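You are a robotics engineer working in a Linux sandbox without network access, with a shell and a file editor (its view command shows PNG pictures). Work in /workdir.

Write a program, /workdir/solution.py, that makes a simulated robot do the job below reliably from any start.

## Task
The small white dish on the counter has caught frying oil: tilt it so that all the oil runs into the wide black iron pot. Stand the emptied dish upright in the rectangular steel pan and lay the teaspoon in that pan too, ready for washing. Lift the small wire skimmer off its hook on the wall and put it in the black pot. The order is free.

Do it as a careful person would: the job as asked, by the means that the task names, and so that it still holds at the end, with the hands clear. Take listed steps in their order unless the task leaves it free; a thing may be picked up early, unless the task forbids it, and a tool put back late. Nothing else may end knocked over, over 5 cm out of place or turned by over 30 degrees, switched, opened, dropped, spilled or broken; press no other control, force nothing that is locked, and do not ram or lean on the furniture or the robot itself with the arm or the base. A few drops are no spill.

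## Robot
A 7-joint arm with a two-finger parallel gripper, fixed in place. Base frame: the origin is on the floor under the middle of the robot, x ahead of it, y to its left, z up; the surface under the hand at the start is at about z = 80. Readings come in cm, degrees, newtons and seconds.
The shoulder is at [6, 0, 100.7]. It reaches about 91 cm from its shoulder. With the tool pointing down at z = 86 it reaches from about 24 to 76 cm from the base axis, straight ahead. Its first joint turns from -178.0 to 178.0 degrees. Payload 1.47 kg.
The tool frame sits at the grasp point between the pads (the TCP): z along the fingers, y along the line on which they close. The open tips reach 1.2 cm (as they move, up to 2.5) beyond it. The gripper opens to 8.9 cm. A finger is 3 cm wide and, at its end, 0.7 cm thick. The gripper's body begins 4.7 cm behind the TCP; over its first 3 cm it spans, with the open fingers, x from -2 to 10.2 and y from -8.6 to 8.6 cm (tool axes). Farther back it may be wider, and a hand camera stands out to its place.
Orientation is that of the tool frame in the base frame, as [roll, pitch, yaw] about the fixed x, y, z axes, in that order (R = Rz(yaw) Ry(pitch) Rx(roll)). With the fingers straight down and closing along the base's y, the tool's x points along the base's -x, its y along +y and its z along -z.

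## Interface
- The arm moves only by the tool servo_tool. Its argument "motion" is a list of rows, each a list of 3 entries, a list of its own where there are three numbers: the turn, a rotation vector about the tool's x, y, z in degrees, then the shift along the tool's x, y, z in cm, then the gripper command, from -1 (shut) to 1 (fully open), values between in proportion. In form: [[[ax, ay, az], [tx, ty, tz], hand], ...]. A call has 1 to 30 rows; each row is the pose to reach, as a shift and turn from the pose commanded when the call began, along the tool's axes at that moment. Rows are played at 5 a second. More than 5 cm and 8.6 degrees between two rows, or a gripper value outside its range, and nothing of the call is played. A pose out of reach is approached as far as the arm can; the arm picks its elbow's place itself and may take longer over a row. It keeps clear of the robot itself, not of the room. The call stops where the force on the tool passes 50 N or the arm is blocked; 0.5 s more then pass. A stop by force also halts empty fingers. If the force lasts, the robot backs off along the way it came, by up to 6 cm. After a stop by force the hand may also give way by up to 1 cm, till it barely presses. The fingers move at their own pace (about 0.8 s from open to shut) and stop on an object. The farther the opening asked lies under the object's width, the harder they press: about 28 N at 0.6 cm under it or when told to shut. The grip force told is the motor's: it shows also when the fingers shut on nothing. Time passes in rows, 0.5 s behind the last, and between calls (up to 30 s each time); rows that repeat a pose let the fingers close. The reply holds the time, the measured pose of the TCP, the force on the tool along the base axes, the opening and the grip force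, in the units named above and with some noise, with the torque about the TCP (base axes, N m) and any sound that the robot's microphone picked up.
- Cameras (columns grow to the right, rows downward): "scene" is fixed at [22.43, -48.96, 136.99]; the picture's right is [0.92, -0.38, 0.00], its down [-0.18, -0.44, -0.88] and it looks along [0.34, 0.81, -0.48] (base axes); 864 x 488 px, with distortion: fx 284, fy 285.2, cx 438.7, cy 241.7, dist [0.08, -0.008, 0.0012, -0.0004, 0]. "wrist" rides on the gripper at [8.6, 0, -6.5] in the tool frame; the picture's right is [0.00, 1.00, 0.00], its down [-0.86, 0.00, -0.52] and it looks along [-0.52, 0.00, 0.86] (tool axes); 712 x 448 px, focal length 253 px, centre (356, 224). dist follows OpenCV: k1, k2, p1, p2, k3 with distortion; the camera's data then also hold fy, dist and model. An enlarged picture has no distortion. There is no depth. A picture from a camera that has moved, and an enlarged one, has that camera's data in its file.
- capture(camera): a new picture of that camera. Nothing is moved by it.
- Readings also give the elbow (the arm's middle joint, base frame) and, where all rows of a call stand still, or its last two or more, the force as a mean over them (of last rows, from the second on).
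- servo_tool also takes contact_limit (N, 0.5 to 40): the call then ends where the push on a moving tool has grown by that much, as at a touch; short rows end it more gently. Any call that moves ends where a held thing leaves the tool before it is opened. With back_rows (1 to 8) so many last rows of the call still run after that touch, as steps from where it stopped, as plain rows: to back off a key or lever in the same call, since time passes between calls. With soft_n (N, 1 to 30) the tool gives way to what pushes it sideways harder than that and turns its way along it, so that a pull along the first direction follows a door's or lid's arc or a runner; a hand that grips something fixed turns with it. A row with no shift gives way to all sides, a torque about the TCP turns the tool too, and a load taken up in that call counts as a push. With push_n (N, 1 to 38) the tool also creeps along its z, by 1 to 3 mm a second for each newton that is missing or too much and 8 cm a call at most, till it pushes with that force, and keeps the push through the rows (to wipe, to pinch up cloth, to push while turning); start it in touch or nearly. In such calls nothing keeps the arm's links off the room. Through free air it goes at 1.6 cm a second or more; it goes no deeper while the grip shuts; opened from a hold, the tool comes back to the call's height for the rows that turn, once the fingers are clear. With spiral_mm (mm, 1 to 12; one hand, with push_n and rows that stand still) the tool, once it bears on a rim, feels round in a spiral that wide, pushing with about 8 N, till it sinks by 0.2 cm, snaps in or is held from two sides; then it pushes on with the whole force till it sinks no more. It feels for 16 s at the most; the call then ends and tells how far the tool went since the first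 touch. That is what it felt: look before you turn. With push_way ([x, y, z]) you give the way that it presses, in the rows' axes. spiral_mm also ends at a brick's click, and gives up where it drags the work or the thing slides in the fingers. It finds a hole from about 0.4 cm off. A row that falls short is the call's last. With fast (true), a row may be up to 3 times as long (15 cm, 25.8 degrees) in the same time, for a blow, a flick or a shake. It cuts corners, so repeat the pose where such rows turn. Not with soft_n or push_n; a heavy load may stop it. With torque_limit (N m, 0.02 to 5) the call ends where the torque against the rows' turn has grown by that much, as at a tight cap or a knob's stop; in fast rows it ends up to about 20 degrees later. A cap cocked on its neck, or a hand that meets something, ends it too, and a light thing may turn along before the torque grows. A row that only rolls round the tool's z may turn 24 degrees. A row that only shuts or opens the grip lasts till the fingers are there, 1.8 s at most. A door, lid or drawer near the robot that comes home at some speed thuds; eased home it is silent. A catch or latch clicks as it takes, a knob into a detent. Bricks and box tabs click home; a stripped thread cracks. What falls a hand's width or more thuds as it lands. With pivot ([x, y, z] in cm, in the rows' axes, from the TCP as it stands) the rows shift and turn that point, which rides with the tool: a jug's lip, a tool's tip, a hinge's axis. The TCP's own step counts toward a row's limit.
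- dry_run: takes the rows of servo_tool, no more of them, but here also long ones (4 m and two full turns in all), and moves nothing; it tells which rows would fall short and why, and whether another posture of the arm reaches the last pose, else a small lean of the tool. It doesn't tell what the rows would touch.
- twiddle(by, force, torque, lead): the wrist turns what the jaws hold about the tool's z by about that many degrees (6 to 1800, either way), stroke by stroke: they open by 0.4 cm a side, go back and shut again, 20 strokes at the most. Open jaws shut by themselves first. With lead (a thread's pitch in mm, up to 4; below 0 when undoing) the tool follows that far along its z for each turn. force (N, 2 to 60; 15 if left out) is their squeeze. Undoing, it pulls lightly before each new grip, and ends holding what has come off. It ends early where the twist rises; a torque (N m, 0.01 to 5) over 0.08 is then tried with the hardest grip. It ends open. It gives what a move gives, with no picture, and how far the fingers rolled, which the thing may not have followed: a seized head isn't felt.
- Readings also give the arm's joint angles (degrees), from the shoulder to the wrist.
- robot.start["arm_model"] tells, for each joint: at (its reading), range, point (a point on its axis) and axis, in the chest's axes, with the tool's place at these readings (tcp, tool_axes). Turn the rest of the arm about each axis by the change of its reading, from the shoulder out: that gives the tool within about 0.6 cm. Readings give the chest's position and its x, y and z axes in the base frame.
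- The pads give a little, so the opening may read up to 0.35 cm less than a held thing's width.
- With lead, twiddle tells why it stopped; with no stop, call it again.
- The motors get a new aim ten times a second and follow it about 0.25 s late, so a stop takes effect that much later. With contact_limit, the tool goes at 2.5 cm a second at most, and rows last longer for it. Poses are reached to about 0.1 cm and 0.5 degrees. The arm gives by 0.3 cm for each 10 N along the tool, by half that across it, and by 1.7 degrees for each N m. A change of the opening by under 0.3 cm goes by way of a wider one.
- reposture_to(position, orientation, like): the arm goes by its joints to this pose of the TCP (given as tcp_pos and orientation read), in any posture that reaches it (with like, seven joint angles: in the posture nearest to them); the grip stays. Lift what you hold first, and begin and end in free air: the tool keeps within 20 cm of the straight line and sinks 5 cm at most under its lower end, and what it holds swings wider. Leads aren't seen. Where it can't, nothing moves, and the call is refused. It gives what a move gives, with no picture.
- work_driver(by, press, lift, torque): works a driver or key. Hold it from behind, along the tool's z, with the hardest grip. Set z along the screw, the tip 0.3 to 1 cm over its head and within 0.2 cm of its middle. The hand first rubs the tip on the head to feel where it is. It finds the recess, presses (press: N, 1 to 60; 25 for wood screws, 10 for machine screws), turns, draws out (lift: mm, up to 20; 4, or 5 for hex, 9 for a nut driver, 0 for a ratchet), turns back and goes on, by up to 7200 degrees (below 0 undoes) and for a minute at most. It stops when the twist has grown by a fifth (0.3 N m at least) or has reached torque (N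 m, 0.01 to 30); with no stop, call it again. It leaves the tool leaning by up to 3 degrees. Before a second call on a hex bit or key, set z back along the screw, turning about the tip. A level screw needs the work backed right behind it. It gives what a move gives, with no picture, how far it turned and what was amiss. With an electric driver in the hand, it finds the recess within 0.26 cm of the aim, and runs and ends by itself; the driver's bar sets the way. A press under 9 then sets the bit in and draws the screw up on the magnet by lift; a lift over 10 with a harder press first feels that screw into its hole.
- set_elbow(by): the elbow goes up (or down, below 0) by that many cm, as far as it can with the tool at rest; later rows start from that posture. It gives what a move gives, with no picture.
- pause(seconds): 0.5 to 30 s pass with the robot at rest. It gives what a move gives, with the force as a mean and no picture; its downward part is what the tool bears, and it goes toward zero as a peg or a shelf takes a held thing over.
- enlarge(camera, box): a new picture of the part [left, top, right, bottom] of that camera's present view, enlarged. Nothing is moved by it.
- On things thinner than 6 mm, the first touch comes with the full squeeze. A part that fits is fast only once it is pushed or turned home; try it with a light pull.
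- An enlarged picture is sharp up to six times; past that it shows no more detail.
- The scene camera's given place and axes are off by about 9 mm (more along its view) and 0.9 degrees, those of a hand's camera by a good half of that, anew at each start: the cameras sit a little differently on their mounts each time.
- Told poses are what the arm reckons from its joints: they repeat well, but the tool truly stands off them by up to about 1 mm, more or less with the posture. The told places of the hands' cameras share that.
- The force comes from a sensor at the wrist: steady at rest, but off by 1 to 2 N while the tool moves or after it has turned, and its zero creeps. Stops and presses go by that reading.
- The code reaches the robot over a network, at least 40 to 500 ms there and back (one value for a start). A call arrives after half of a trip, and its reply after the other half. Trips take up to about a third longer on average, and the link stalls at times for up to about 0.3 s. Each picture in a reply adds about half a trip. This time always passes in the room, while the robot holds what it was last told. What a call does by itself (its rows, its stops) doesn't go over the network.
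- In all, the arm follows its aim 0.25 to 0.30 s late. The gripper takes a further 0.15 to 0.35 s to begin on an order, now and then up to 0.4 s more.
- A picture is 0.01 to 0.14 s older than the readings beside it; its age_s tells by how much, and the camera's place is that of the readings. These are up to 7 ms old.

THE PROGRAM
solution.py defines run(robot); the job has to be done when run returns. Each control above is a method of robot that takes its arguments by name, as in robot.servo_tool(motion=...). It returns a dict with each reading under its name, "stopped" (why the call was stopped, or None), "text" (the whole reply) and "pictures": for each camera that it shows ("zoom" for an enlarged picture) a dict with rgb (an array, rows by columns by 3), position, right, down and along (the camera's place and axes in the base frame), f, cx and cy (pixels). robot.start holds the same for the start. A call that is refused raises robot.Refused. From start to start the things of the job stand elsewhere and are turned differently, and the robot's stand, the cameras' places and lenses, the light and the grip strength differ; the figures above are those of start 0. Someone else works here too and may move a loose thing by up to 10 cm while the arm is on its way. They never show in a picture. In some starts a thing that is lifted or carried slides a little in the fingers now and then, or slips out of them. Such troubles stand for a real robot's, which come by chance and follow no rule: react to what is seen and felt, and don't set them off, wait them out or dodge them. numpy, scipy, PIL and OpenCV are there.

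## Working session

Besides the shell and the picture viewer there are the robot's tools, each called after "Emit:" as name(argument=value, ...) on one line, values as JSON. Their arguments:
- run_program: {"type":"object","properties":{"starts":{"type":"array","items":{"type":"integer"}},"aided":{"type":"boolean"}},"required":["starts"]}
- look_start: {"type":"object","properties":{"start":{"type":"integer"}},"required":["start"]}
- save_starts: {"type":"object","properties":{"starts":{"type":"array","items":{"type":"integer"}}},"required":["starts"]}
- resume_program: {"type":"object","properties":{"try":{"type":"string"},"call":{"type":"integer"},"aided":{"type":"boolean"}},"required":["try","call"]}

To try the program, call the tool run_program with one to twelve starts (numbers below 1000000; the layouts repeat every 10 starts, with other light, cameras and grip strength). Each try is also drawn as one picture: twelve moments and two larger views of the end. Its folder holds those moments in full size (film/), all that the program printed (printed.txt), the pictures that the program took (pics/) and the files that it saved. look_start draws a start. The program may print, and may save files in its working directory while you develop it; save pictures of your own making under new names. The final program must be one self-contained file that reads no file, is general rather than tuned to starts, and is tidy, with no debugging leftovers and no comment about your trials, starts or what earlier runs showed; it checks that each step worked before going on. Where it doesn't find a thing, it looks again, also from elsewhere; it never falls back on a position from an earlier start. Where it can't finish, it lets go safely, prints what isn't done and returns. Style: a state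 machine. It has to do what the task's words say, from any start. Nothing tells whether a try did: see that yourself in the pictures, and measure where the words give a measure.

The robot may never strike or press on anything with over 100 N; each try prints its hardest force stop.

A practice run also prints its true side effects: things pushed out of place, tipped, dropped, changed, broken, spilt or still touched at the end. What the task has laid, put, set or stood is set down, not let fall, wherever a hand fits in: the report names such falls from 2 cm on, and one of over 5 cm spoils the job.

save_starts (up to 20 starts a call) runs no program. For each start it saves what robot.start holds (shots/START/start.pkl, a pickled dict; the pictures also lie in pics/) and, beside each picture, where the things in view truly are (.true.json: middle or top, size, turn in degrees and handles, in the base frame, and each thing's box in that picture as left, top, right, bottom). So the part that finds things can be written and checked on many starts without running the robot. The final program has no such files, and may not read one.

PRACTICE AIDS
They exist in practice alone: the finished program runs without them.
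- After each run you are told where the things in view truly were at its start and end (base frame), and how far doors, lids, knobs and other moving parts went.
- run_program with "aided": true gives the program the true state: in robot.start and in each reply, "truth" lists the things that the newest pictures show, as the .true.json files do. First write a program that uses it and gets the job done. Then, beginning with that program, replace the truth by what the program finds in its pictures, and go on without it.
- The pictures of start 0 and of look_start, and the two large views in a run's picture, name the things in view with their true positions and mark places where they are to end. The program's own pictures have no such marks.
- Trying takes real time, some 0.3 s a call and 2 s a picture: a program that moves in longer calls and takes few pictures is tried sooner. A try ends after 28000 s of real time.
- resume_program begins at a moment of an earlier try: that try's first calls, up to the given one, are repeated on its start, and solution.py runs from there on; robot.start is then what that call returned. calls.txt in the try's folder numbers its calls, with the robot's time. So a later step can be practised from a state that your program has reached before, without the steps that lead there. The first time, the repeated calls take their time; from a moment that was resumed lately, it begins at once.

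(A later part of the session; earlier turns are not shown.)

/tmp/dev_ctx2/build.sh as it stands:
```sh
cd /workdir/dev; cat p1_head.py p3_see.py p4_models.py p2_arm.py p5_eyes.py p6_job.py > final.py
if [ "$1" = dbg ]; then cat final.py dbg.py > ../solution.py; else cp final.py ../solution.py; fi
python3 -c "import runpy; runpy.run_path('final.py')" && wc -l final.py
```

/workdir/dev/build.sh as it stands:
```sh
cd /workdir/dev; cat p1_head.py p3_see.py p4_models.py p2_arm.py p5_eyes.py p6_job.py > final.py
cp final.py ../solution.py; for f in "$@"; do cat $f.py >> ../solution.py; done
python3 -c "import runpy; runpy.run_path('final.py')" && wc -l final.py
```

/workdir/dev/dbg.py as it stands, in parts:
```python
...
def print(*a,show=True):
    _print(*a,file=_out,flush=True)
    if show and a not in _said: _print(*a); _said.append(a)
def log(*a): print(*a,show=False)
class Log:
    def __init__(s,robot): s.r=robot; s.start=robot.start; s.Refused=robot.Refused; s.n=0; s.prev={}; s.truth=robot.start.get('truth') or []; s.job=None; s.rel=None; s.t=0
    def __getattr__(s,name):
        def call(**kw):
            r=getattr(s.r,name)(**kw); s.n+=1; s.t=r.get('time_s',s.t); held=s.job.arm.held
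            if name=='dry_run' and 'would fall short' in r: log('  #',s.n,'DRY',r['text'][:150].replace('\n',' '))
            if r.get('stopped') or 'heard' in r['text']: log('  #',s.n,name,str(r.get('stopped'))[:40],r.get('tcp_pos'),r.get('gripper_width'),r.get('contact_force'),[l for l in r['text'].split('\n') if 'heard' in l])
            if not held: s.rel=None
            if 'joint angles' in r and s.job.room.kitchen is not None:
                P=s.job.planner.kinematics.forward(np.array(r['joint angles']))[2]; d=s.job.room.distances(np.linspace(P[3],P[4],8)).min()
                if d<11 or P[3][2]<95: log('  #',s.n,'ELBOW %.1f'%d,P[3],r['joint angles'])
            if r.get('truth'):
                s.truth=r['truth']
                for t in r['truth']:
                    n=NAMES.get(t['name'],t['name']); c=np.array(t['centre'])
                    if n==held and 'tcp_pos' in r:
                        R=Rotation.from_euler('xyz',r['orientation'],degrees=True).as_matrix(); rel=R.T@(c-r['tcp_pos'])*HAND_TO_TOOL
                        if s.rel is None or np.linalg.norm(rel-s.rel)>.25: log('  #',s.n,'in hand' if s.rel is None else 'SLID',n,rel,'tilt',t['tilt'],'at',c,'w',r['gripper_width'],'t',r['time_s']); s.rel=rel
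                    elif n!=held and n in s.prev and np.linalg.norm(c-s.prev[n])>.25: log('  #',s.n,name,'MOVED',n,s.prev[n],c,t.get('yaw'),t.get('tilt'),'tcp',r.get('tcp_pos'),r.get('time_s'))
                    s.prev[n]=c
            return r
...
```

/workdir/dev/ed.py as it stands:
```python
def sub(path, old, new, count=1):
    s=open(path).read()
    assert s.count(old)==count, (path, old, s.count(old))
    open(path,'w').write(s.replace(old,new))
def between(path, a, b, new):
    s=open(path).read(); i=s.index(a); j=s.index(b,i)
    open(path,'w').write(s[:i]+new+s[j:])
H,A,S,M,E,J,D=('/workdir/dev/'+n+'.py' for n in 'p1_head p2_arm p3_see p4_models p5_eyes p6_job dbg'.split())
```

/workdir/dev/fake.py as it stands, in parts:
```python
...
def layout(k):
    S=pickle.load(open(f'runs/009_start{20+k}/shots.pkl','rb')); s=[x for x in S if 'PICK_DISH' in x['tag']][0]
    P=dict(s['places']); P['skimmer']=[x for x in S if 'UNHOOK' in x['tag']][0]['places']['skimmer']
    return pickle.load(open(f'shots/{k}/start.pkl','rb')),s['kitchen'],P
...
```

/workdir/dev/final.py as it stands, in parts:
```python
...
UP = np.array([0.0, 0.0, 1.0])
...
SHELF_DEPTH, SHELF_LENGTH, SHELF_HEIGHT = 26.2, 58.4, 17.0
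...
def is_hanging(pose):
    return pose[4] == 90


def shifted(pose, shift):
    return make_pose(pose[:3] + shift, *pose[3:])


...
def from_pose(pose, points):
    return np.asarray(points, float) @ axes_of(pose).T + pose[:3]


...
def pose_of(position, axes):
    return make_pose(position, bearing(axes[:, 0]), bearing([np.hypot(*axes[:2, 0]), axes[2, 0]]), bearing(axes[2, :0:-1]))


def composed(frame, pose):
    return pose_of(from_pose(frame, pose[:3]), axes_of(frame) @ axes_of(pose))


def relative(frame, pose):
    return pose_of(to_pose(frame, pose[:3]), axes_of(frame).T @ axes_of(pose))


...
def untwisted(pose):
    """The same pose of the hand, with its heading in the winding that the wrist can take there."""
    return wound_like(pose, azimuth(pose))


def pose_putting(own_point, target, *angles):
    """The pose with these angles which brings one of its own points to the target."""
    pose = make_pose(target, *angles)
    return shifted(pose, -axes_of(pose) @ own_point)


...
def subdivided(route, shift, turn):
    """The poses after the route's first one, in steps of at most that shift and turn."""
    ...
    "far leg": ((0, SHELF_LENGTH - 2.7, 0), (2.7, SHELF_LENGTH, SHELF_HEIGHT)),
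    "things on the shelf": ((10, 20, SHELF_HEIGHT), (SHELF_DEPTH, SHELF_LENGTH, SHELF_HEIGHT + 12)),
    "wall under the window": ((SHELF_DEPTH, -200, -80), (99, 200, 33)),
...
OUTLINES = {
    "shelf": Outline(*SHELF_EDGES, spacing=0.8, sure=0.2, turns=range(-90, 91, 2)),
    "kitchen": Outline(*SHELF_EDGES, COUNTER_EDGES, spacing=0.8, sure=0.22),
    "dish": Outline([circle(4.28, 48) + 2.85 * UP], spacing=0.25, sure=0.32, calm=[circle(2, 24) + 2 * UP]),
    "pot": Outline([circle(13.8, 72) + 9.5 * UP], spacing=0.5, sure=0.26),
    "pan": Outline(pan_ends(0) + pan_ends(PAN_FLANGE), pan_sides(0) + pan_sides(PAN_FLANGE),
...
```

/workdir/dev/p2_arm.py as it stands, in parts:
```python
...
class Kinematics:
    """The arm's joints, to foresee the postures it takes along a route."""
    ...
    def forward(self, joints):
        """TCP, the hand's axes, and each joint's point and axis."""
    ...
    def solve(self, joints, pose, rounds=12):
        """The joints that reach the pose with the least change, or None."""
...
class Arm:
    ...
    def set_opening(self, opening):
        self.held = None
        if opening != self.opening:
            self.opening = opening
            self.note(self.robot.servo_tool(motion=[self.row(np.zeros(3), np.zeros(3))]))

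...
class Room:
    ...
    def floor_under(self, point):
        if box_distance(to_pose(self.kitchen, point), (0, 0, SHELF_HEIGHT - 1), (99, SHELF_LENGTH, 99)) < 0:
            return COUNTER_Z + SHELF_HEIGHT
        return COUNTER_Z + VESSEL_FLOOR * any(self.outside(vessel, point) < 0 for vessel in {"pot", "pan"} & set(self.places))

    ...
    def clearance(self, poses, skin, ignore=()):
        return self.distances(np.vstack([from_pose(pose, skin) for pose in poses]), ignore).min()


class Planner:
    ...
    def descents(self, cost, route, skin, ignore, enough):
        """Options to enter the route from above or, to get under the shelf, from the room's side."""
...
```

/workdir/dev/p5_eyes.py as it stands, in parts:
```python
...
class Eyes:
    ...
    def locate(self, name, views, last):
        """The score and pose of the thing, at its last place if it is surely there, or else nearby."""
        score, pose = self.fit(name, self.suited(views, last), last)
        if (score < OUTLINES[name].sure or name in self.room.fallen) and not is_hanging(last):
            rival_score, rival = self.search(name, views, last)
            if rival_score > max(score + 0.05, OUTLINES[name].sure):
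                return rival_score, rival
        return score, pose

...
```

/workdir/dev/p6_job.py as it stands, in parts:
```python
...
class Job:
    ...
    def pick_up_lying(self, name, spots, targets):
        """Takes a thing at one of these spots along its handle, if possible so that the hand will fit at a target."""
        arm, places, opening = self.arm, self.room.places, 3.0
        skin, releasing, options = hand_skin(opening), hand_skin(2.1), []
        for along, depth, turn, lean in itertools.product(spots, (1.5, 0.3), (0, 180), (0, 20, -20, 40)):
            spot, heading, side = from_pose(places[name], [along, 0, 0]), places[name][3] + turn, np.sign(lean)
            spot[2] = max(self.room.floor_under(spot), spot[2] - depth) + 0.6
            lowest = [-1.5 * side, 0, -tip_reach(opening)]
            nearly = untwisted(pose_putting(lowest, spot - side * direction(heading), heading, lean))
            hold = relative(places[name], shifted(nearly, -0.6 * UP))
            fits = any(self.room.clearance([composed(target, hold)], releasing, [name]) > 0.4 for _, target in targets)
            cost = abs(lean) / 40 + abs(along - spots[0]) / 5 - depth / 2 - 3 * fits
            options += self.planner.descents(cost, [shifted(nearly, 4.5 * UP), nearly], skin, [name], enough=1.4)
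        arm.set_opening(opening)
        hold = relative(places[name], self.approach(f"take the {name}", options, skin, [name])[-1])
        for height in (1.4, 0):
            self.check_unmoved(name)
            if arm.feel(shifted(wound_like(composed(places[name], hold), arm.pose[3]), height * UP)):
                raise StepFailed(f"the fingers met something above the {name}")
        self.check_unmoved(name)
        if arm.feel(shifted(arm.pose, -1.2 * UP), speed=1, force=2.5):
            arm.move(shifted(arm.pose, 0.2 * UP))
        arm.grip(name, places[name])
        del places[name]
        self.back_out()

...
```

Emit:
run_program(starts=[40,41,32,43,44,45,46,47,48,49], aided=true)

```text
start 40: the program ran to its end; ended at 333 s after 173 calls; force stops 0; side effects: none; picture: runs/011_start40/film.png
truly, at the start (base frame, cm): dip dish middle [47.0, 20.0, 81.5], turned -90.0 degrees; iron pot middle [60.5, 2.5, 84.8], turned 0.0 degrees; steel pan middle [41.8, 39.0, 82.0], turned -25.0 degrees; teaspoon middle [31.8, 12.1, 80.7], turned -10.0 degrees; small skimmer middle [84.1, 25.0, 130.6], turned -90.0 degrees; dial middle [32.0, -6.0, 84.8], turned to 0.0 degrees (shut 0.0, open 355.0); kitchen timer middle [32.0, -6.0, 81.7], turned -90.0 degrees
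truly, at the end (base frame, cm): dip dish middle [47.8, 36.5, 81.9], turned 5.0 degrees; iron pot middle [60.5, 2.5, 84.8], turned 0.0 degrees; steel pan middle [41.8, 39.0, 82.0], turned -25.0 degrees; teaspoon middle [38.9, 40.1, 81.1], turned 125.0 degrees; small skimmer middle [61.2, 2.6, 84.8], turned -90.0 degrees; dial middle [32.0, -6.0, 84.8], turned to 0.0 degrees (shut 0.0, open 355.0); kitchen timer middle [32.0, -6.0, 81.7], turned -90.0 degrees
truly, parts that move: dial turns from 0 (shut) to 355 (open) degrees: 0 at the start, 0 to 0 on the way, 0 at the end; left fryer thermostat turns from 0 (shut) to 270 (open) degrees: 0 at the start, 0 to 0 on the way, 0 at the end
PICK_SPOON: the spoon is not where it was
UNHOOK_SKIMMER: the skimmer has slipped out of the fingers
The job is done.

start 41: the program ran to its end; ended at 387 s after 177 calls; force stops 0; side effects: none; picture: runs/011_start41/film.png
truly, at the start (base frame, cm): dip dish middle [35.3, -0.8, 81.5], turned 5.0 degrees; iron pot middle [62.2, -4.7, 84.8], turned 156.0 degrees; steel pan middle [51.8, 31.2, 82.0], turned 90.0 degrees; teaspoon middle [26.0, 21.9, 80.7], turned -70.0 degrees; small skimmer middle [84.1, 15.0, 130.6], turned -90.0 degrees; dial middle [32.0, -16.0, 84.8], turned to 0.0 degrees (shut 0.0, open 355.0)
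truly, at the end (base frame, cm): dip dish middle [51.8, 26.2, 81.9], turned -145.0 degrees; iron pot middle [62.2, -4.7, 84.8], turned 156.0 degrees; steel pan middle [51.8, 31.2, 82.0], turned 90.0 degrees; teaspoon middle [52.4, 35.5, 81.1], turned -56.0 degrees; small skimmer middle [63.1, -4.5, 85.0], turned -90.0 degrees; dial middle [32.0, -16.0, 84.8], turned to 0.0 degrees (shut 0.0, open 355.0); kitchen timer middle [32.0, -16.0, 81.7], turned -90.0 degrees
truly, parts that move: dial turns from 0 (shut) to 355 (open) degrees: 0 at the start, 0 to 0 on the way, 0 at the end; left fryer power button slides from 0 (shut) to 4 (open) mm: -0 at the start, -0 to -0 on the way, -0 at the end; left fryer thermostat turns from 0 (shut) to 270 (open) degrees: 0 at the start, 0 to 0 on the way, 0 at the end
PICK_SPOON: the spoon is not where it was
PLACE_SPOON: the spoon has slipped out of the fingers
The job is done.

start 32: the program ran to its end; ended at 776 s after 262 calls; force stops 0; side effects: hung skimmer was dropped, not set down; picture: runs/011_start32/film.png
truly, at the start (base frame, cm): dip dish middle [27.2, 7.3, 81.5], turned -126.0 degrees; iron pot middle [60.5, -2.5, 84.8], turned 0.0 degrees; steel pan middle [48.9, 37.6, 82.0], turned -13.0 degrees; teaspoon middle [28.2, 21.7, 80.7], turned 107.0 degrees; small skimmer middle [84.1, 20.0, 130.6], turned -90.0 degrees; dial middle [32.0, -11.0, 84.8], turned to 0.0 degrees (shut 0.0, open 355.0); kitchen timer middle [32.0, -11.0, 81.7], turned -90.0 degrees
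truly, at the end (base frame, cm): dip dish middle [43.7, 38.8, 81.9], turned 94.0 degrees; iron pot middle [60.5, -2.5, 84.8], turned 0.0 degrees; steel pan middle [48.9, 37.6, 82.0], turned -13.0 degrees; teaspoon middle [52.3, 36.9, 81.1], turned 125.0 degrees; small skimmer middle [79.4, 25.9, 98.2], turned -19.0 degrees; dial middle [32.0, -11.0, 84.8], turned to 0.0 degrees (shut 0.0, open 355.0); kitchen timer middle [32.0, -11.0, 81.7], turned -90.0 degrees
truly, parts that move: dial turns from 0 (shut) to 355 (open) degrees: 0 at the start, 0 to 0 on the way, 0 at the end; left fryer thermostat turns from 0 (shut) to 270 (open) degrees: 0 at the start, 0 to 0 on the way, 0 at the end; left fryer power button slides from 0 (shut) to 4 (open) mm: -0 at the start, -0 to -0 on the way, -0 at the end; middle fryer power button slides from 0 (shut) to 4 (open) mm: -0 at the start, -0 to -0 on the way, -0 at the end
UNHOOK_SKIMMER: the skimmer has slipped out of the fingers
PICK_SKIMMER: there is no clear way to take the skimmer
FIND: the skimmer is nowhere to be seen
Not done: the skimmer has not been set down in the pot

start 43: the program ran to its end; ended at 337 s after 180 calls; force stops 0; side effects: none; picture: runs/011_start43/film.png
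truly, at the start (base frame, cm): dip dish middle [47.0, 5.0, 81.5], turned -90.0 degrees; iron pot middle [60.5, -12.5, 84.8], turned 0.0 degrees; steel pan middle [37.6, 24.6, 82.0], turned -1.0 degrees; teaspoon middle [28.4, -3.9, 80.7], turned 20.0 degrees; small skimmer middle [84.1, 10.0, 130.6], turned -90.0 degrees; dial middle [32.0, -21.0, 84.8], turned to 0.0 degrees (shut 0.0, open 355.0)
truly, at the end (base frame, cm): dip dish middle [42.9, 24.4, 81.9], turned -104.0 degrees; iron pot middle [60.5, -12.5, 84.8], turned 0.0 degrees; steel pan middle [37.6, 24.6, 82.0], turned -1.0 degrees; teaspoon middle [33.8, 24.8, 81.2], turned 41.0 degrees; small skimmer middle [61.3, -12.8, 85.1], turned -105.0 degrees; dial middle [32.0, -21.0, 84.8], turned to 0.0 degrees (shut 0.0, open 355.0)
truly, parts that move: dial turns from 0 (shut) to 355 (open) degrees: 0 at the start, 0 to 0 on the way, 0 at the end; left fryer power button slides from 0 (shut) to 4 (open) mm: -0 at the start, -0 to -0 on the way, -0 at the end; left fryer thermostat turns from 0 (shut) to 270 (open) degrees: 0 at the start, 0 to 0 on the way, 0 at the end
PLACE_SPOON: the spoon has slipped out of the fingers
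PICK_SPOON: the fingers shut to 0.0 cm, which is no good hold on the spoon
The job is done.

start 44: the program ran to its end; ended at 310 s after 158 calls; force stops 0; side effects: none; picture: runs/011_start44/film.png
truly, at the start (base frame, cm): dip dish middle [47.0, 10.0, 81.5], turned -90.0 degrees; iron pot middle [60.5, -7.5, 84.8], turned 0.0 degrees; steel pan middle [34.8, 30.2, 82.0], turned 39.0 degrees; teaspoon middle [30.2, 2.9, 80.7], turned -170.0 degrees; small skimmer middle [84.1, 15.0, 130.6], turned -90.0 degrees; dial middle [32.0, -16.0, 84.8], turned to 0.0 degrees (shut 0.0, open 355.0)
truly, at the end (base frame, cm): dip dish middle [38.8, 33.3, 81.9], turned 26.0 degrees; iron pot middle [60.5, -7.5, 84.8], turned 0.0 degrees; steel pan middle [34.8, 30.2, 82.0], turned 40.0 degrees; teaspoon middle [31.6, 27.6, 81.1], turned -105.0 degrees; small skimmer middle [60.9, -6.9, 84.3], turned 150.0 degrees; dial middle [32.0, -16.0, 84.8], turned to 0.0 degrees (shut 0.0, open 355.0); kitchen timer middle [32.0, -16.0, 81.7], turned -90.0 degrees
truly, parts that move: dial turns from 0 (shut) to 355 (open) degrees: 0 at the start, 0 to 0 on the way, 0 at the end; left fryer power button slides from 0 (shut) to 4 (open) mm: -0 at the start, -0 to -0 on the way, -0 at the end
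PLACE_SKIMMER: the skimmer has slipped out of the fingers
The job is done.

start 45: the program ran to its end; ended at 308 s after 160 calls; force stops 0; side effects: used dish was dropped, not set down; picture: runs/011_start45/film.png
truly, at the start (base frame, cm): dip dish middle [58.7, 8.4, 81.5], turned 104.0 degrees; iron pot middle [65.5, -12.5, 84.8], turned 0.0 degrees; steel pan middle [49.5, 29.7, 82.0], turned -3.0 degrees; teaspoon middle [33.6, -7.7, 80.7], turned 79.0 degrees; small skimmer middle [89.1, 10.0, 130.6], turned -90.0 degrees
truly, at the end (base frame, cm): dip dish middle [54.8, 29.3, 81.9], turned 73.0 degrees; iron pot middle [65.5, -12.5, 84.8], turned 0.0 degrees; steel pan middle [49.5, 29.7, 82.0], turned -2.0 degrees; teaspoon middle [45.4, 30.0, 81.1], turned 141.0 degrees; small skimmer middle [66.0, -12.8, 84.8], turned -105.0 degrees; dial middle [37.0, -21.0, 84.8], turned to 0.0 degrees (shut 0.0, open 355.0)
truly, parts that move: dial turns from 0 (shut) to 355 (open) degrees: 0 at the start, 0 to 0 on the way, 0 at the end; left fryer power button slides from 0 (shut) to 4 (open) mm: -0 at the start, -0 to -0 on the way, -0 at the end; left fryer thermostat turns from 0 (shut) to 270 (open) degrees: 0 at the start, 0 to 0 on the way, 0 at the end
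PLACE_DISH: the dish has slipped out of the fingers
The job is done.

start 46: the program ran to its end; ended at 336 s after 195 calls; force stops 0; side effects: none; picture: runs/011_start46/film.png
truly, at the start (base frame, cm): dip dish middle [40.8, -12.8, 81.5], turned 8.0 degrees; iron pot middle [41.0, -44.5, 84.8], turned -45.0 degrees; steel pan middle [51.9, 3.5, 82.0], turned 145.0 degrees; teaspoon middle [29.5, -19.7, 80.7], turned 176.0 degrees; small skimmer middle [73.6, -45.4, 130.6], turned -135.0 degrees
truly, at the end (base frame, cm): dip dish middle [57.2, -0.2, 81.9], turned 47.0 degrees; iron pot middle [41.0, -44.5, 84.8], turned -45.0 degrees; steel pan middle [51.9, 3.5, 82.0], turned 145.0 degrees; teaspoon middle [49.6, 5.2, 81.1], turned -179.0 degrees; small skimmer middle [41.5, -45.2, 84.8], turned -135.0 degrees; dial middle [14.8, -30.4, 84.8], turned to 0.0 degrees (shut 0.0, open 355.0); kitchen timer middle [14.8, -30.4, 81.7], turned -135.0 degrees
truly, parts that move: dial turns from 0 (shut) to 355 (open) degrees: 0 at the start, 0 to 0 on the way, 0 at the end
POUR: a move was cut short (out of reach)
PLACE_DISH: the dish has slipped out of the fingers
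PICK_DISH: the dish is not where it was
The job is done.

start 47: the program ran to its end; ended at 356 s after 174 calls; force stops 0; side effects: none; picture: runs/011_start47/film.png
truly, at the start (base frame, cm): dip dish middle [52.0, 5.0, 81.5], turned -90.0 degrees; iron pot middle [65.5, -12.5, 84.8], turned 0.0 degrees; steel pan middle [46.7, 23.9, 82.0], turned 0.0 degrees; teaspoon middle [34.2, -1.8, 80.7], turned 179.0 degrees; small skimmer middle [89.1, 10.0, 130.6], turned -90.0 degrees; dial middle [37.0, -21.0, 84.8], turned to 0.0 degrees (shut 0.0, open 355.0)
truly, at the end (base frame, cm): dip dish middle [51.9, 23.9, 81.9], turned -47.0 degrees; iron pot middle [65.5, -12.5, 84.8], turned 0.0 degrees; steel pan middle [46.7, 23.9, 82.0], turned 0.0 degrees; teaspoon middle [42.7, 23.8, 81.1], turned -145.0 degrees; small skimmer middle [66.3, -12.9, 85.0], turned -104.0 degrees; dial middle [37.0, -21.0, 84.8], turned to 0.0 degrees (shut 0.0, open 355.0)
truly, parts that move: dial turns from 0 (shut) to 355 (open) degrees: 0 at the start, 0 to 0 on the way, 0 at the end
PLACE_SKIMMER: the skimmer has slipped out of the fingers
PICK_SKIMMER: the fingers met something above the skimmer
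The job is done.

start 48: the program ran to its end; ended at 315 s after 161 calls; force stops 0; side effects: none; picture: runs/011_start48/film.png
truly, at the start (base frame, cm): dip dish middle [47.0, 15.0, 81.5], turned -90.0 degrees; iron pot middle [60.5, -2.5, 84.8], turned 0.0 degrees; steel pan middle [35.0, 32.1, 82.0], turned -171.0 degrees; teaspoon middle [31.6, 9.8, 80.7], turned -147.0 degrees; small skimmer middle [84.1, 20.0, 130.6], turned -90.0 degrees; dial middle [32.0, -11.0, 84.8], turned to 0.0 degrees (shut 0.0, open 355.0)
truly, at the end (base frame, cm): dip dish middle [40.0, 32.9, 81.9], turned -11.0 degrees; iron pot middle [60.5, -2.5, 84.8], turned 0.0 degrees; steel pan middle [35.0, 32.1, 82.0], turned -171.0 degrees; teaspoon middle [31.6, 30.9, 81.1], turned 154.0 degrees; small skimmer middle [61.0, -2.5, 84.6], turned -89.0 degrees; dial middle [32.0, -11.0, 84.8], turned to 0.0 degrees (shut 0.0, open 355.0); kitchen timer middle [32.0, -11.0, 81.7], turned -90.0 degrees
truly, parts that move: dial turns from 0 (shut) to 355 (open) degrees: 0 at the start, 0 to 0 on the way, 0 at the end
PLACE_SPOON: the spoon has slipped out of the fingers
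The job is done.

start 49: the program ran to its end; ended at 366 s after 187 calls; force stops 0; side effects: spilled 8 ml or g; something was spilt; picture: runs/011_start49/film.png
truly, at the start (base frame, cm): dip dish middle [55.9, 25.4, 81.5], turned -2.0 degrees; iron pot middle [60.5, -7.5, 84.8], turned 0.0 degrees; steel pan middle [35.7, 26.7, 82.0], turned 5.0 degrees; teaspoon middle [36.5, 8.2, 80.7], turned 60.0 degrees; small skimmer middle [84.1, 15.0, 130.6], turned -90.0 degrees; dial middle [32.0, -16.0, 84.8], turned to 0.0 degrees (shut 0.0, open 355.0)
truly, at the end (base frame, cm): dip dish middle [41.2, 27.3, 81.9], turned -155.0 degrees; iron pot middle [60.5, -7.5, 84.8], turned 0.0 degrees; steel pan middle [35.7, 26.7, 82.0], turned 5.0 degrees; teaspoon middle [32.4, 26.3, 81.1], turned 149.0 degrees; small skimmer middle [59.9, -7.2, 84.1], turned -104.0 degrees; dial middle [32.0, -16.0, 84.8], turned to 0.0 degrees (shut 0.0, open 355.0); kitchen timer middle [32.0, -16.0, 81.7], turned -90.0 degrees
truly, parts that move: dial turns from 0 (shut) to 355 (open) degrees: 0 at the start, 0 to 0 on the way, 0 at the end
POUR: the dish has slipped out of the fingers
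UNHOOK_SKIMMER: the skimmer has slipped out of the fingers
The job is done.
```

```bash
cd /workdir; f(){ grep -B$3 -A$4 -m$5 "$2" runs/011_start$1/log.txt | grep -vE "review|CHOOSE|plan get" | sed -E 's/ +/ /g; s/\[ /[/g; s/ \]/]/g' | cut -c1-150; echo; }; f 49 "dish has slipped" 14 5 1; f 45 "dish has slipped" 3 48 1 | grep -v "pic #"; f 46 "cut short" 9 14 1;  f 46 "not where" 6 1 1; grep -h ELBOW runs/011_*/log.txt | head -3
```

```text
 look_near dish 0.74 ok [55.9 25.4 80. 0.1 0. 0.] err [0.04 -0.]
== PICK_DISH # 18 t 44.0 cpu 17 [6. -8. 28. 121. -7. 54. 41.]
 plan take the dish 9 [55.9 25.4 82.7 177. -28. 0.] z 99.0 cpu 0.5
 pic # 22 check_unmoved [53.4 25.5 86.7 177. -28. 0.]
 check dish 0.51 share 1.00 [56.4 25.3 80. 0.1 0. 0.] err [0.47 -0.05]
 pic # 24 check_unmoved [53.4 25.5 82.7 177. -28. 0.]
 pic # 26 check_unmoved [55.9 25.4 82.7 177. -28. 0.]
 grip dish 8.24 [1.27 0. -2.38 -0. 28. -0.]
 # 28 in hand dish [0.57 0.02 -1.03] tilt 1 at [53.4 25.5 85.5] w 8.24 t 62.9
== POUR # 28 t 62.9 cpu 18 [7. 12. 24. 128. -51. 25. -104.]
 # 30 servo_tool stopped in row 9: the held thing left th [53.59, 25.58, 98.78] 0.0 [0.0, 0.9, 1.4] []
 # 30 SLID dish [5.51 -1.48 -16.69] tilt 0 at [56.8 27.1 81.5] w 0.0 t 65.8
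POUR: the dish has slipped out of the fingers
== RECOVER # 30 t 65.8 cpu 19 [4. -2. 28. 124. -25. 36. -126.]
== FIND # 31 t 67.0 cpu 19 [4. -2. 28. 124. -25. 36. -126.]
 pic # 37 view_from_above [44.9 25.8 100.5 -1.7 15. 0.]

 INJECT drop dish [54.67 29.31 95. 60. 42. 0.]
 # 45 servo_tool None [54.67, 29.33, 95.06] 8.89 [0.1, -0.3, -0.4] ['heard: thud']
 # 45 servo_tool MOVED dish [54.7 29.4 93.8] [54.4 29.7 81.9] -155.0 0 tcp [54.67, 29.33, 95.06] 105.4
PLACE_DISH: the dish has slipped out of the fingers
== RECOVER # 47 t 109.0 cpu 24 [126. -27. -98. 132. -9. 10. -33.]
== FIND # 49 t 112.7 cpu 24 [137. -31. -111. 134. -10. 1. -35.]
 look_near dish 0.44 ok [54.4 29.5 80.4 60. 0. 0.] err [-0.03 -0.18]
 look_near dish 0.52 ok [54.4 29.6 80.4 60. 0. 0.] err [-0. -0.15]
== PICK_DISH # 58 t 127.9 cpu 26 [5. -29. 46. 152. -24. 24. 71.]
 plan take the dish 32 [54.4 29.6 83.1 81.4 18. 0.] z 95.0 cpu 0.3
 check dish 0.37 share 1.00 [54.4 29.5 80.4 60. 0. 0.] err [-0.01 -0.16]
 check dish 0.34 share 0.81 [54.4 29.5 80.4 60. 0. 0.] err [-0.02 -0.19]
 check dish 0.50 share 0.74 [54.4 29.5 80.4 60. 0. 0.] err [-0.01 -0.23]
 grip dish 8.36 [-0.83 0. -2.57 0. -18. 0.]
 # 67 in hand dish [-0.26 0.03 -1.29] tilt 0 at [54. 27.2 85.7] w 8.36 t 144.1
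== PLACE_DISH # 67 t 144.1 cpu 27 [39. 17. -15. 116. 30. 41. -78.]
 look_near pan 0.58 ok [49.5 29.6 80. 177.6 0. 0.] err [0.01 -0.14]
 plan set the dish down 220 [54.7 29.3 83.1 -50. 18. 0.] z 95.0 cpu 0.1
 check pan 0.47 share 0.56 [49.5 29.6 80. 177.4 0. 0.] err [-0.02 -0.12]
 check pan 0.41 share 0.48 [49.4 29.6 80. 177.5 0. 0.] err [-0.06 -0.1]
 # 76 servo_tool stopped in row 9: the force on the tool [54.72, 29.34, 83.2] 8.36 [-0.2, 0.2, 0.4] []
 look_near dish 0.53 ok [54.7 29.1 80.4 -50.1 0. 0.] err [-0.09 -0.16]
== FIND # 81 t 166.9 cpu 30 [47. 15. -1. 92. -15. 74. 94.]
 look_near spoon 0.35 ok [33.5 -7.8 80. 78.4 0. 0.] err [-0.06 -0.11]
== PICK_SPOON # 86 t 176.4 cpu 31 [-3. -67. -28. 155. -15. 78. -45.]
 plan take the spoon 46 [33.6 -7.5 83. 78.4 0. 0.] z 95.0 cpu 0.3
 check spoon 0.39 share 1.00 [33.5 -7.8 80. 78.1 0. 0.] err [-0.08 -0.13]
 check spoon 0.35 share 1.00 [33.5 -7.8 80. 77.8 0. 0.] err [-0.11 -0.15]
 check spoon 0.32 share 1.00 [33.5 -7.8 80. 77.4 0. 0.] err [-0.13 -0.14]

 grip dish 8.43 [-1.35 0. -2.34 -0. -30. 0.]
 # 27 in hand dish [-0.68 0.07 -0.99] tilt 1 at [40.3 -10.3 85.5] w 8.43 t 56.6
== POUR # 27 t 56.6 cpu 18 [-67. -36. 68. 157. 8. 32. 72.]
 pic # 30 view_from_above [38.9 -31.3 95.7 -81.8 30. 0.]
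 look_near pot 0.41 ok [40.9 -44.5 80. -44.9 0. 0.] err [-0.11 -0.01]
 plan pour 125 [41.8 -43.8 99.2 -141.9 -75. 0.] z 100.7 cpu 0.3
 pic # 33 check_unmoved [45.8 -40.7 96.7 -141.9 30. 0.]
 check pot 0.51 share 0.56 [40.9 -44.5 80. -44.9 0. 0.] err [-0.14 0.01]
POUR: a move was cut short (out of reach)
== RECOVER # 34 t 71.4 cpu 20 [-176. -53. 92. 88. 63. 96. 60.]
== POUR # 36 t 75.3 cpu 20 [-174. -36. 122. 82. 0. 80. 96.]
 pic # 39 view_from_above [39. -31.6 95.7 -81.9 30. 0.]
 look_near pot 0.41 ok [40.9 -44.5 80. -44.9 0. 0.] err [-0.12 -0.]
 plan pour 125 [39.1 -45.9 95.2 38.1 -60. 0.] z 96.7 cpu 0.5
 pic # 43 check_unmoved [36. -48.4 92.7 38.1 30. 0.]
 check pot 0.54 share 0.59 [40.8 -44.5 80. -44.9 0. 0.] err [-0.17 -0.01]
 pic # 47 pour [36. -48.4 96.7 38.1 30. 0.]
== PLACE_DISH # 47 t 107.2 cpu 24 [-67. 26. -4. 85. 30. 81. -116.]
 pic # 50 view_from_above [41. -3.9 95.7 34.3 30. 0.]
 look_near pan 0.54 ok [51.8 3.5 80. -35.4 0. 0.] err [-0.09 -0.03]
 plan set the dish down 218 [57. -0.2 83.1 -70. 30. -0.] z 95.0 cpu 0.2

 look_near dish 0.64 ok [57.3 -0.1 80.4 -70. 0. 0.] err [-0.03 -0.03]
== PICK_DISH # 66 t 140.2 cpu 29 [-36. -37. 64. 146. -7. 40. 78.]
 plan take the dish 4 [57.3 -0.1 83.1 -30.1 30. 0.] z 95.0 cpu 0.2
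 pic # 69 check_unmoved [55.1 1.1 87.1 -30.1 30. 0.]
 check dish 0.44 share 1.00 [75.1 3.8 80. -44.9 0. 0.] err [17.76 3.86]
PICK_DISH: the dish is not where it was
== RECOVER # 69 t 144.5 cpu 30 [-62. 6. 66. 138. -60. 24. 84.]
```

```bash
cd /workdir/dev; python3 - <<'EOF'
from ed import *
sub(E,'''        if (score < OUTLINES[name].sure or name in self.room.fallen) and not is_hanging(last):
''','''        if (score < OUTLINES[name].sure or len(views) > 1) and not is_hanging(last):
''')
between(J,'        for along, depth, turn, lean in','            hold = relative(places[name], shifted','''        tilts = (0, 0), (20, 0), (-20, 0), (40, 0), (0, 18), (0, -18)
        for along, depth, turn, (lean, roll) in itertools.product(spots, (1.5, 0.3), (0, 180), tilts):
            spot = from_pose(places[name], [along, 0, 0])
            grasp = untwisted(pose_putting(-1.8 * UP, spot, places[name][3] + turn, lean, roll))
            tips = max(self.room.floor_under(spot), spot[2] - depth)
            grasp[2] += tips - from_pose(grasp, skin)[:, 2].min()
''')
between(J,'            hold = relative(places[name], shifted','        arm.set_opening(opening)\n        hold','''            hold = relative(places[name], grasp)
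            fits = any(self.room.clearance([composed(target, hold)], releasing, [name]) > 0.4 for _, target in targets)
            cost = abs(lean) / 40 + abs(roll) / 15 + abs(along - spots[0]) / 5 - depth / 2 - 3 * fits
            options += self.planner.descents(cost, [shifted(grasp, 5 * UP), shifted(grasp, 0.6 * UP)], skin, [name], enough=1.4)
''')
sub(M,'"things on the shelf": ((10, 20, SHELF_HEIGHT)','"things on the shelf": ((11.5, 21, SHELF_HEIGHT)')
sub(D,"            if not held: s.rel=None\n","""            if not held: s.rel=None
            if name!='dry_run' and 'out of reach' in r['text']: log('  #',s.n,'REACH',r['text'][:300].replace('\\n',' '))
            if name=='servo_tool': s.moves.append((kw,{k:r[k] for k in ('tcp_pos','orientation','joint angles','stopped')},s.last)); pickle.dump(s.moves,open('moves.pkl','wb'))
            if 'joint angles' in r: s.last={k:r[k] for k in ('tcp_pos','orientation','joint angles')}
""")
sub(D,"s.rel=None; s.t=0","s.rel=None; s.t=0; s.moves=[]; s.last=None")
EOF
bash build.sh dbg; cd ..; python3 - <<'EOF'
import sys; sys.path.insert(0,'dev')
from fake import *
start,K,P=layout(6); kin=Kinematics(start)
q=np.array([-67,-36,68,157,8,32,72.]); t,h,_,_=kin.forward(q); p=pose_of(t,h); print(p)
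for n in ([*p[:2],95,*p[3:]],[38.9,-31.3,95.7,-81.8,30,0],[45.8,-40.7,100.7,-141.9,30,0],[45.8,-40.7,96.7,-141.9,30,0],[45.5,-40.9,97.6,-141.9,-22,0],[41.8,-43.8,99.2,-141.9,-75,0]):
    n=np.array(n)
    for x in subdivided([p,n],2,5): q=kin.solve(q,x)
    p=n; print(q,kin.forward(q)[2][3])
print(kin.low,kin.high)
EOF
```

```text
1397 final.py
[ 40.4 -10.2  86.7 -80.2  29.4  -0.1]
[-58.3 -43.6  53.3 150.6   8.4  47.8  64.5] [  0.2  17.5 124.1]
[-86.2 -22.3  47.7 143.6  -8.3  29.8  50.7] [  9.4   8.1 129.2]
[-170.9  -39.2  116.7   82.     4.5   80.    92.5] [ 26.9  -1.4 121.9]
[-170.1  -40.6  117.7   87.     5.6   74.5   93.8] [ 27.5  -1.  121.3]
[-195.9  -26.2  131.5   91.5   41.9   78.8   68.3] [ 20.4  -8.2 125.5]
[-232.5  -40.7  147.2   84.1   79.8  114.1   49.6] [ 17.4 -19.5 120. ]
[-175. -116. -175.   -3. -175.  -95. -175.] [175. 118. 175. 181. 175. 178. 175.]
```

Emit:
run_program(starts=[50,51,52,53,54,55,56,57,58,59], aided=true)

```text
start 50: the program ran to its end; ended at 254 s after 138 calls; force stops 0; side effects: none; picture: runs/012_start50/film.png
truly, at the start (base frame, cm): dip dish middle [47.0, 20.0, 81.5], turned -90.0 degrees; iron pot middle [60.5, 2.5, 84.8], turned 0.0 degrees; steel pan middle [41.8, 39.0, 82.0], turned -25.0 degrees; teaspoon middle [31.8, 12.1, 80.7], turned -10.0 degrees; small skimmer middle [84.1, 25.0, 130.6], turned -90.0 degrees; dial middle [32.0, -6.0, 84.8], turned to 0.0 degrees (shut 0.0, open 355.0); kitchen timer middle [32.0, -6.0, 81.7], turned -90.0 degrees
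truly, at the end (base frame, cm): dip dish middle [47.7, 36.3, 81.9], turned 5.0 degrees; iron pot middle [52.5, 0.9, 84.8], turned 0.0 degrees; steel pan middle [41.8, 39.0, 82.0], turned -25.0 degrees; teaspoon middle [39.5, 40.3, 81.1], turned -169.0 degrees; small skimmer middle [53.1, 0.9, 84.7], turned -89.0 degrees; dial middle [32.0, -6.0, 84.8], turned to 0.0 degrees (shut 0.0, open 355.0); kitchen timer middle [32.0, -6.0, 81.7], turned -90.0 degrees
truly, parts that move: dial turns from 0 (shut) to 355 (open) degrees: 0 at the start, 0 to 0 on the way, 0 at the end; left fryer power button slides from 0 (shut) to 4 (open) mm: -0 at the start, -0 to -0 on the way, -0 at the end
The job is done.

start 51: the program ran to its end; ended at 241 s after 130 calls; force stops 0; side effects: none; picture: runs/012_start51/film.png
truly, at the start (base frame, cm): dip dish middle [35.3, -0.8, 81.5], turned 5.0 degrees; iron pot middle [62.2, -4.7, 84.8], turned 156.0 degrees; steel pan middle [51.8, 31.2, 82.0], turned 90.0 degrees; teaspoon middle [26.0, 21.9, 80.7], turned -70.0 degrees; small skimmer middle [84.1, 15.0, 130.6], turned -90.0 degrees; dial middle [32.0, -16.0, 84.8], turned to 0.0 degrees (shut 0.0, open 355.0)
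truly, at the end (base frame, cm): dip dish middle [52.0, 36.5, 81.9], turned -63.0 degrees; iron pot middle [62.2, -4.7, 84.8], turned 156.0 degrees; steel pan middle [51.8, 31.2, 82.0], turned 90.0 degrees; teaspoon middle [51.8, 27.5, 81.1], turned -55.0 degrees; small skimmer middle [62.8, -4.7, 84.8], turned -89.0 degrees; dial middle [32.0, -16.0, 84.8], turned to 0.0 degrees (shut 0.0, open 355.0); kitchen timer middle [32.0, -16.0, 81.7], turned -90.0 degrees
truly, parts that move: dial turns from 0 (shut) to 355 (open) degrees: 0 at the start, 0 to 0 on the way, 0 at the end
The job is done.

start 52: the program ran to its end; ended at 430 s after 193 calls; force stops 0; side effects: none; picture: runs/012_start52/film.png
truly, at the start (base frame, cm): dip dish middle [27.2, 7.3, 81.5], turned -126.0 degrees; iron pot middle [60.5, -2.5, 84.8], turned 0.0 degrees; steel pan middle [48.9, 37.6, 82.0], turned -13.0 degrees; teaspoon middle [28.2, 21.7, 80.7], turned 107.0 degrees; small skimmer middle [84.1, 20.0, 130.6], turned -90.0 degrees; dial middle [32.0, -11.0, 84.8], turned to 0.0 degrees (shut 0.0, open 355.0); kitchen timer middle [32.0, -11.0, 81.7], turned -90.0 degrees
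truly, at the end (base frame, cm): dip dish middle [43.8, 38.7, 81.9], turned 94.0 degrees; iron pot middle [60.5, -2.5, 84.8], turned 0.0 degrees; steel pan middle [48.9, 37.6, 82.0], turned -13.0 degrees; teaspoon middle [52.3, 37.0, 81.1], turned 126.0 degrees; small skimmer middle [61.1, -2.6, 84.7], turned -90.0 degrees; dial middle [32.0, -11.0, 84.8], turned to 0.0 degrees (shut 0.0, open 355.0); kitchen timer middle [32.0, -11.0, 81.7], turned -90.0 degrees
truly, parts that move: dial turns from 0 (shut) to 355 (open) degrees: 0 at the start, 0 to 0 on the way, 0 at the end; left fryer power button slides from 0 (shut) to 4 (open) mm: -0 at the start, -0 to -0 on the way, -0 at the end
PICK_SPOON: the spoon has slipped out of the fingers
PICK_SPOON: the spoon is not where it was
PLACE_SPOON: the spoon has slipped out of the fingers
The job is done.

start 53: the program ran to its end; ended at 245 s after 131 calls; force stops 0; side effects: none; picture: runs/012_start53/film.png
truly, at the start (base frame, cm): dip dish middle [47.0, 5.0, 81.5], turned -90.0 degrees; iron pot middle [60.5, -12.5, 84.8], turned 0.0 degrees; steel pan middle [37.6, 24.6, 82.0], turned -1.0 degrees; teaspoon middle [28.4, -3.9, 80.7], turned 20.0 degrees; small skimmer middle [84.1, 10.0, 130.6], turned -90.0 degrees; dial middle [32.0, -21.0, 84.8], turned to 0.0 degrees (shut 0.0, open 355.0)
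truly, at the end (base frame, cm): dip dish middle [42.9, 24.6, 81.9], turned -106.0 degrees; iron pot middle [60.5, -12.5, 84.8], turned 0.0 degrees; steel pan middle [37.6, 24.6, 82.0], turned -1.0 degrees; teaspoon middle [33.4, 24.9, 81.1], turned 143.0 degrees; small skimmer middle [61.2, -12.7, 85.0], turned -105.0 degrees; dial middle [32.0, -21.0, 84.8], turned to 0.0 degrees (shut 0.0, open 355.0)
truly, parts that move: dial turns from 0 (shut) to 355 (open) degrees: 0 at the start, 0 to 0 on the way, 0 at the end
The job is done.

start 54: the program ran to its end; ended at 268 s after 134 calls; force stops 0; side effects: none; picture: runs/012_start54/film.png
truly, at the start (base frame, cm): dip dish middle [47.0, 10.0, 81.5], turned -90.0 degrees; iron pot middle [60.5, -7.5, 84.8], turned 0.0 degrees; steel pan middle [34.8, 30.2, 82.0], turned 39.0 degrees; teaspoon middle [30.2, 2.9, 80.7], turned -170.0 degrees; small skimmer middle [84.1, 15.0, 130.6], turned -90.0 degrees; dial middle [32.0, -16.0, 84.8], turned to 0.0 degrees (shut 0.0, open 355.0)
truly, at the end (base frame, cm): dip dish middle [38.9, 33.3, 81.9], turned 39.0 degrees; iron pot middle [60.5, -7.5, 84.8], turned 0.0 degrees; steel pan middle [34.8, 30.2, 82.0], turned 39.0 degrees; teaspoon middle [31.8, 27.6, 81.1], turned -105.0 degrees; small skimmer middle [61.1, -7.7, 84.9], turned -105.0 degrees; dial middle [32.0, -16.0, 84.8], turned to 0.0 degrees (shut 0.0, open 355.0); kitchen timer middle [32.0, -16.0, 81.7], turned -90.0 degrees
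truly, parts that move: dial turns from 0 (shut) to 355 (open) degrees: 0 at the start, 0 to 0 on the way, 0 at the end
The job is done.

start 55: the program ran to its end; ended at 291 s after 148 calls; force stops 0; side effects: none; picture: runs/012_start55/film.png
truly, at the start (base frame, cm): dip dish middle [58.7, 8.4, 81.5], turned 104.0 degrees; iron pot middle [65.5, -12.5, 84.8], turned 0.0 degrees; steel pan middle [49.5, 29.7, 82.0], turned -3.0 degrees; teaspoon middle [33.6, -7.7, 80.7], turned 79.0 degrees; small skimmer middle [89.1, 10.0, 130.6], turned -90.0 degrees
truly, at the end (base frame, cm): dip dish middle [54.6, 29.6, 81.9], turned -155.0 degrees; iron pot middle [65.5, -12.5, 84.8], turned 0.0 degrees; steel pan middle [49.5, 29.7, 82.0], turned -2.0 degrees; teaspoon middle [45.5, 29.9, 81.1], turned 141.0 degrees; small skimmer middle [66.1, -12.6, 84.8], turned -105.0 degrees; dial middle [37.0, -21.0, 84.8], turned to 0.0 degrees (shut 0.0, open 355.0)
truly, parts that move: dial turns from 0 (shut) to 355 (open) degrees: 0 at the start, 0 to 0 on the way, 0 at the end; left fryer thermostat turns from 0 (shut) to 270 (open) degrees: 0 at the start, 0 to 0 on the way, 0 at the end
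PICK_SPOON: the spoon is not where it was
The job is done.

start 56: the program ran to its end; ended at 291 s after 140 calls; force stops 0; side effects: none; picture: runs/012_start56/film.png
truly, at the start (base frame, cm): dip dish middle [40.8, -12.8, 81.5], turned 8.0 degrees; iron pot middle [41.0, -44.5, 84.8], turned -45.0 degrees; steel pan middle [51.9, 3.5, 82.0], turned 145.0 degrees; teaspoon middle [29.5, -19.7, 80.7], turned 176.0 degrees; small skimmer middle [73.6, -45.4, 130.6], turned -135.0 degrees
truly, at the end (base frame, cm): dip dish middle [57.1, -0.1, 81.9], turned 77.0 degrees; iron pot middle [41.0, -44.5, 84.8], turned -45.0 degrees; steel pan middle [51.9, 3.5, 82.0], turned 145.0 degrees; teaspoon middle [49.7, 5.3, 81.1], turned -179.0 degrees; small skimmer middle [41.6, -44.9, 84.7], turned -135.0 degrees; dial middle [14.8, -30.4, 84.8], turned to 0.0 degrees (shut 0.0, open 355.0); kitchen timer middle [14.8, -30.4, 81.7], turned -135.0 degrees
truly, parts that move: dial turns from 0 (shut) to 355 (open) degrees: 0 at the start, 0 to 0 on the way, 0 at the end
POUR: a move was cut short (out of reach)
The job is done.

start 57: the program ran to its end; ended at 278 s after 145 calls; force stops 0; side effects: wok was pushed out of place; picture: runs/012_start57/film.png
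truly, at the start (base frame, cm): dip dish middle [52.0, 5.0, 81.5], turned -90.0 degrees; iron pot middle [65.5, -12.5, 84.8], turned 0.0 degrees; steel pan middle [46.7, 23.9, 82.0], turned 0.0 degrees; teaspoon middle [34.2, -1.8, 80.7], turned 179.0 degrees; small skimmer middle [89.1, 10.0, 130.6], turned -90.0 degrees; dial middle [37.0, -21.0, 84.8], turned to 0.0 degrees (shut 0.0, open 355.0)
truly, at the end (base frame, cm): dip dish middle [52.0, 23.9, 81.9], turned -102.0 degrees; iron pot middle [58.4, -12.3, 84.8], turned -10.0 degrees; steel pan middle [46.7, 23.9, 82.0], turned 0.0 degrees; teaspoon middle [42.7, 24.0, 81.1], turned -143.0 degrees; small skimmer middle [59.2, -12.2, 84.9], turned -105.0 degrees; dial middle [37.0, -21.0, 84.8], turned to 0.0 degrees (shut 0.0, open 355.0)
truly, parts that move: dial turns from 0 (shut) to 355 (open) degrees: 0 at the start, 0 to 0 on the way, 0 at the end; left fryer power button slides from 0 (shut) to 4 (open) mm: -0 at the start, -0 to -0 on the way, -0 at the end
PICK_DISH: the fingers met something beside the dish
The job is done.

start 58: the program ran to its end; ended at 247 s after 131 calls; force stops 0; side effects: none; picture: runs/012_start58/film.png
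truly, at the start (base frame, cm): dip dish middle [47.0, 15.0, 81.5], turned -90.0 degrees; iron pot middle [60.5, -2.5, 84.8], turned 0.0 degrees; steel pan middle [35.0, 32.1, 82.0], turned -171.0 degrees; teaspoon middle [31.6, 9.8, 80.7], turned -147.0 degrees; small skimmer middle [84.1, 20.0, 130.6], turned -90.0 degrees; dial middle [32.0, -11.0, 84.8], turned to 0.0 degrees (shut 0.0, open 355.0)
truly, at the end (base frame, cm): dip dish middle [40.0, 32.8, 81.9], turned -17.0 degrees; iron pot middle [60.5, -2.5, 84.8], turned 0.0 degrees; steel pan middle [35.0, 32.1, 82.0], turned -171.0 degrees; teaspoon middle [31.3, 31.7, 81.1], turned -133.0 degrees; small skimmer middle [61.1, -2.4, 84.7], turned -89.0 degrees; dial middle [32.0, -11.0, 84.8], turned to 0.0 degrees (shut 0.0, open 355.0); kitchen timer middle [32.0, -11.0, 81.7], turned -90.0 degrees
truly, parts that move: dial turns from 0 (shut) to 355 (open) degrees: 0 at the start, 0 to 0 on the way, 0 at the end
The job is done.

start 59: the program ran to its end; ended at 394 s after 205 calls; force stops 0; side effects: something was spilt; picture: runs/012_start59/film.png
truly, at the start (base frame, cm): dip dish middle [55.9, 25.4, 81.5], turned -2.0 degrees; iron pot middle [60.5, -7.5, 84.8], turned 0.0 degrees; steel pan middle [35.7, 26.7, 82.0], turned 5.0 degrees; teaspoon middle [36.5, 8.2, 80.7], turned 60.0 degrees; small skimmer middle [84.1, 15.0, 130.6], turned -90.0 degrees; dial middle [32.0, -16.0, 84.8], turned to 0.0 degrees (shut 0.0, open 355.0)
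truly, at the end (base frame, cm): dip dish middle [30.5, 26.4, 81.9], turned -130.0 degrees; iron pot middle [60.5, -7.5, 84.8], turned 0.0 degrees; steel pan middle [35.5, 26.7, 82.0], turned 5.0 degrees; teaspoon middle [39.2, 27.4, 81.1], turned -33.0 degrees; small skimmer middle [61.0, -7.6, 84.8], turned -106.0 degrees; dial middle [32.0, -16.0, 84.8], turned to 0.0 degrees (shut 0.0, open 355.0); kitchen timer middle [32.0, -16.0, 81.7], turned -90.0 degrees
truly, parts that move: dial turns from 0 (shut) to 355 (open) degrees: 0 at the start, 0 to 0 on the way, 0 at the end; left fryer power button slides from 0 (shut) to 4 (open) mm: -0 at the start, -0 to -0 on the way, -0 at the end
POUR: the dish has slipped out of the fingers
PICK_DISH: the dish has slipped out of the fingers
PLACE_SPOON: the spoon has slipped out of the fingers
The job is done.
```

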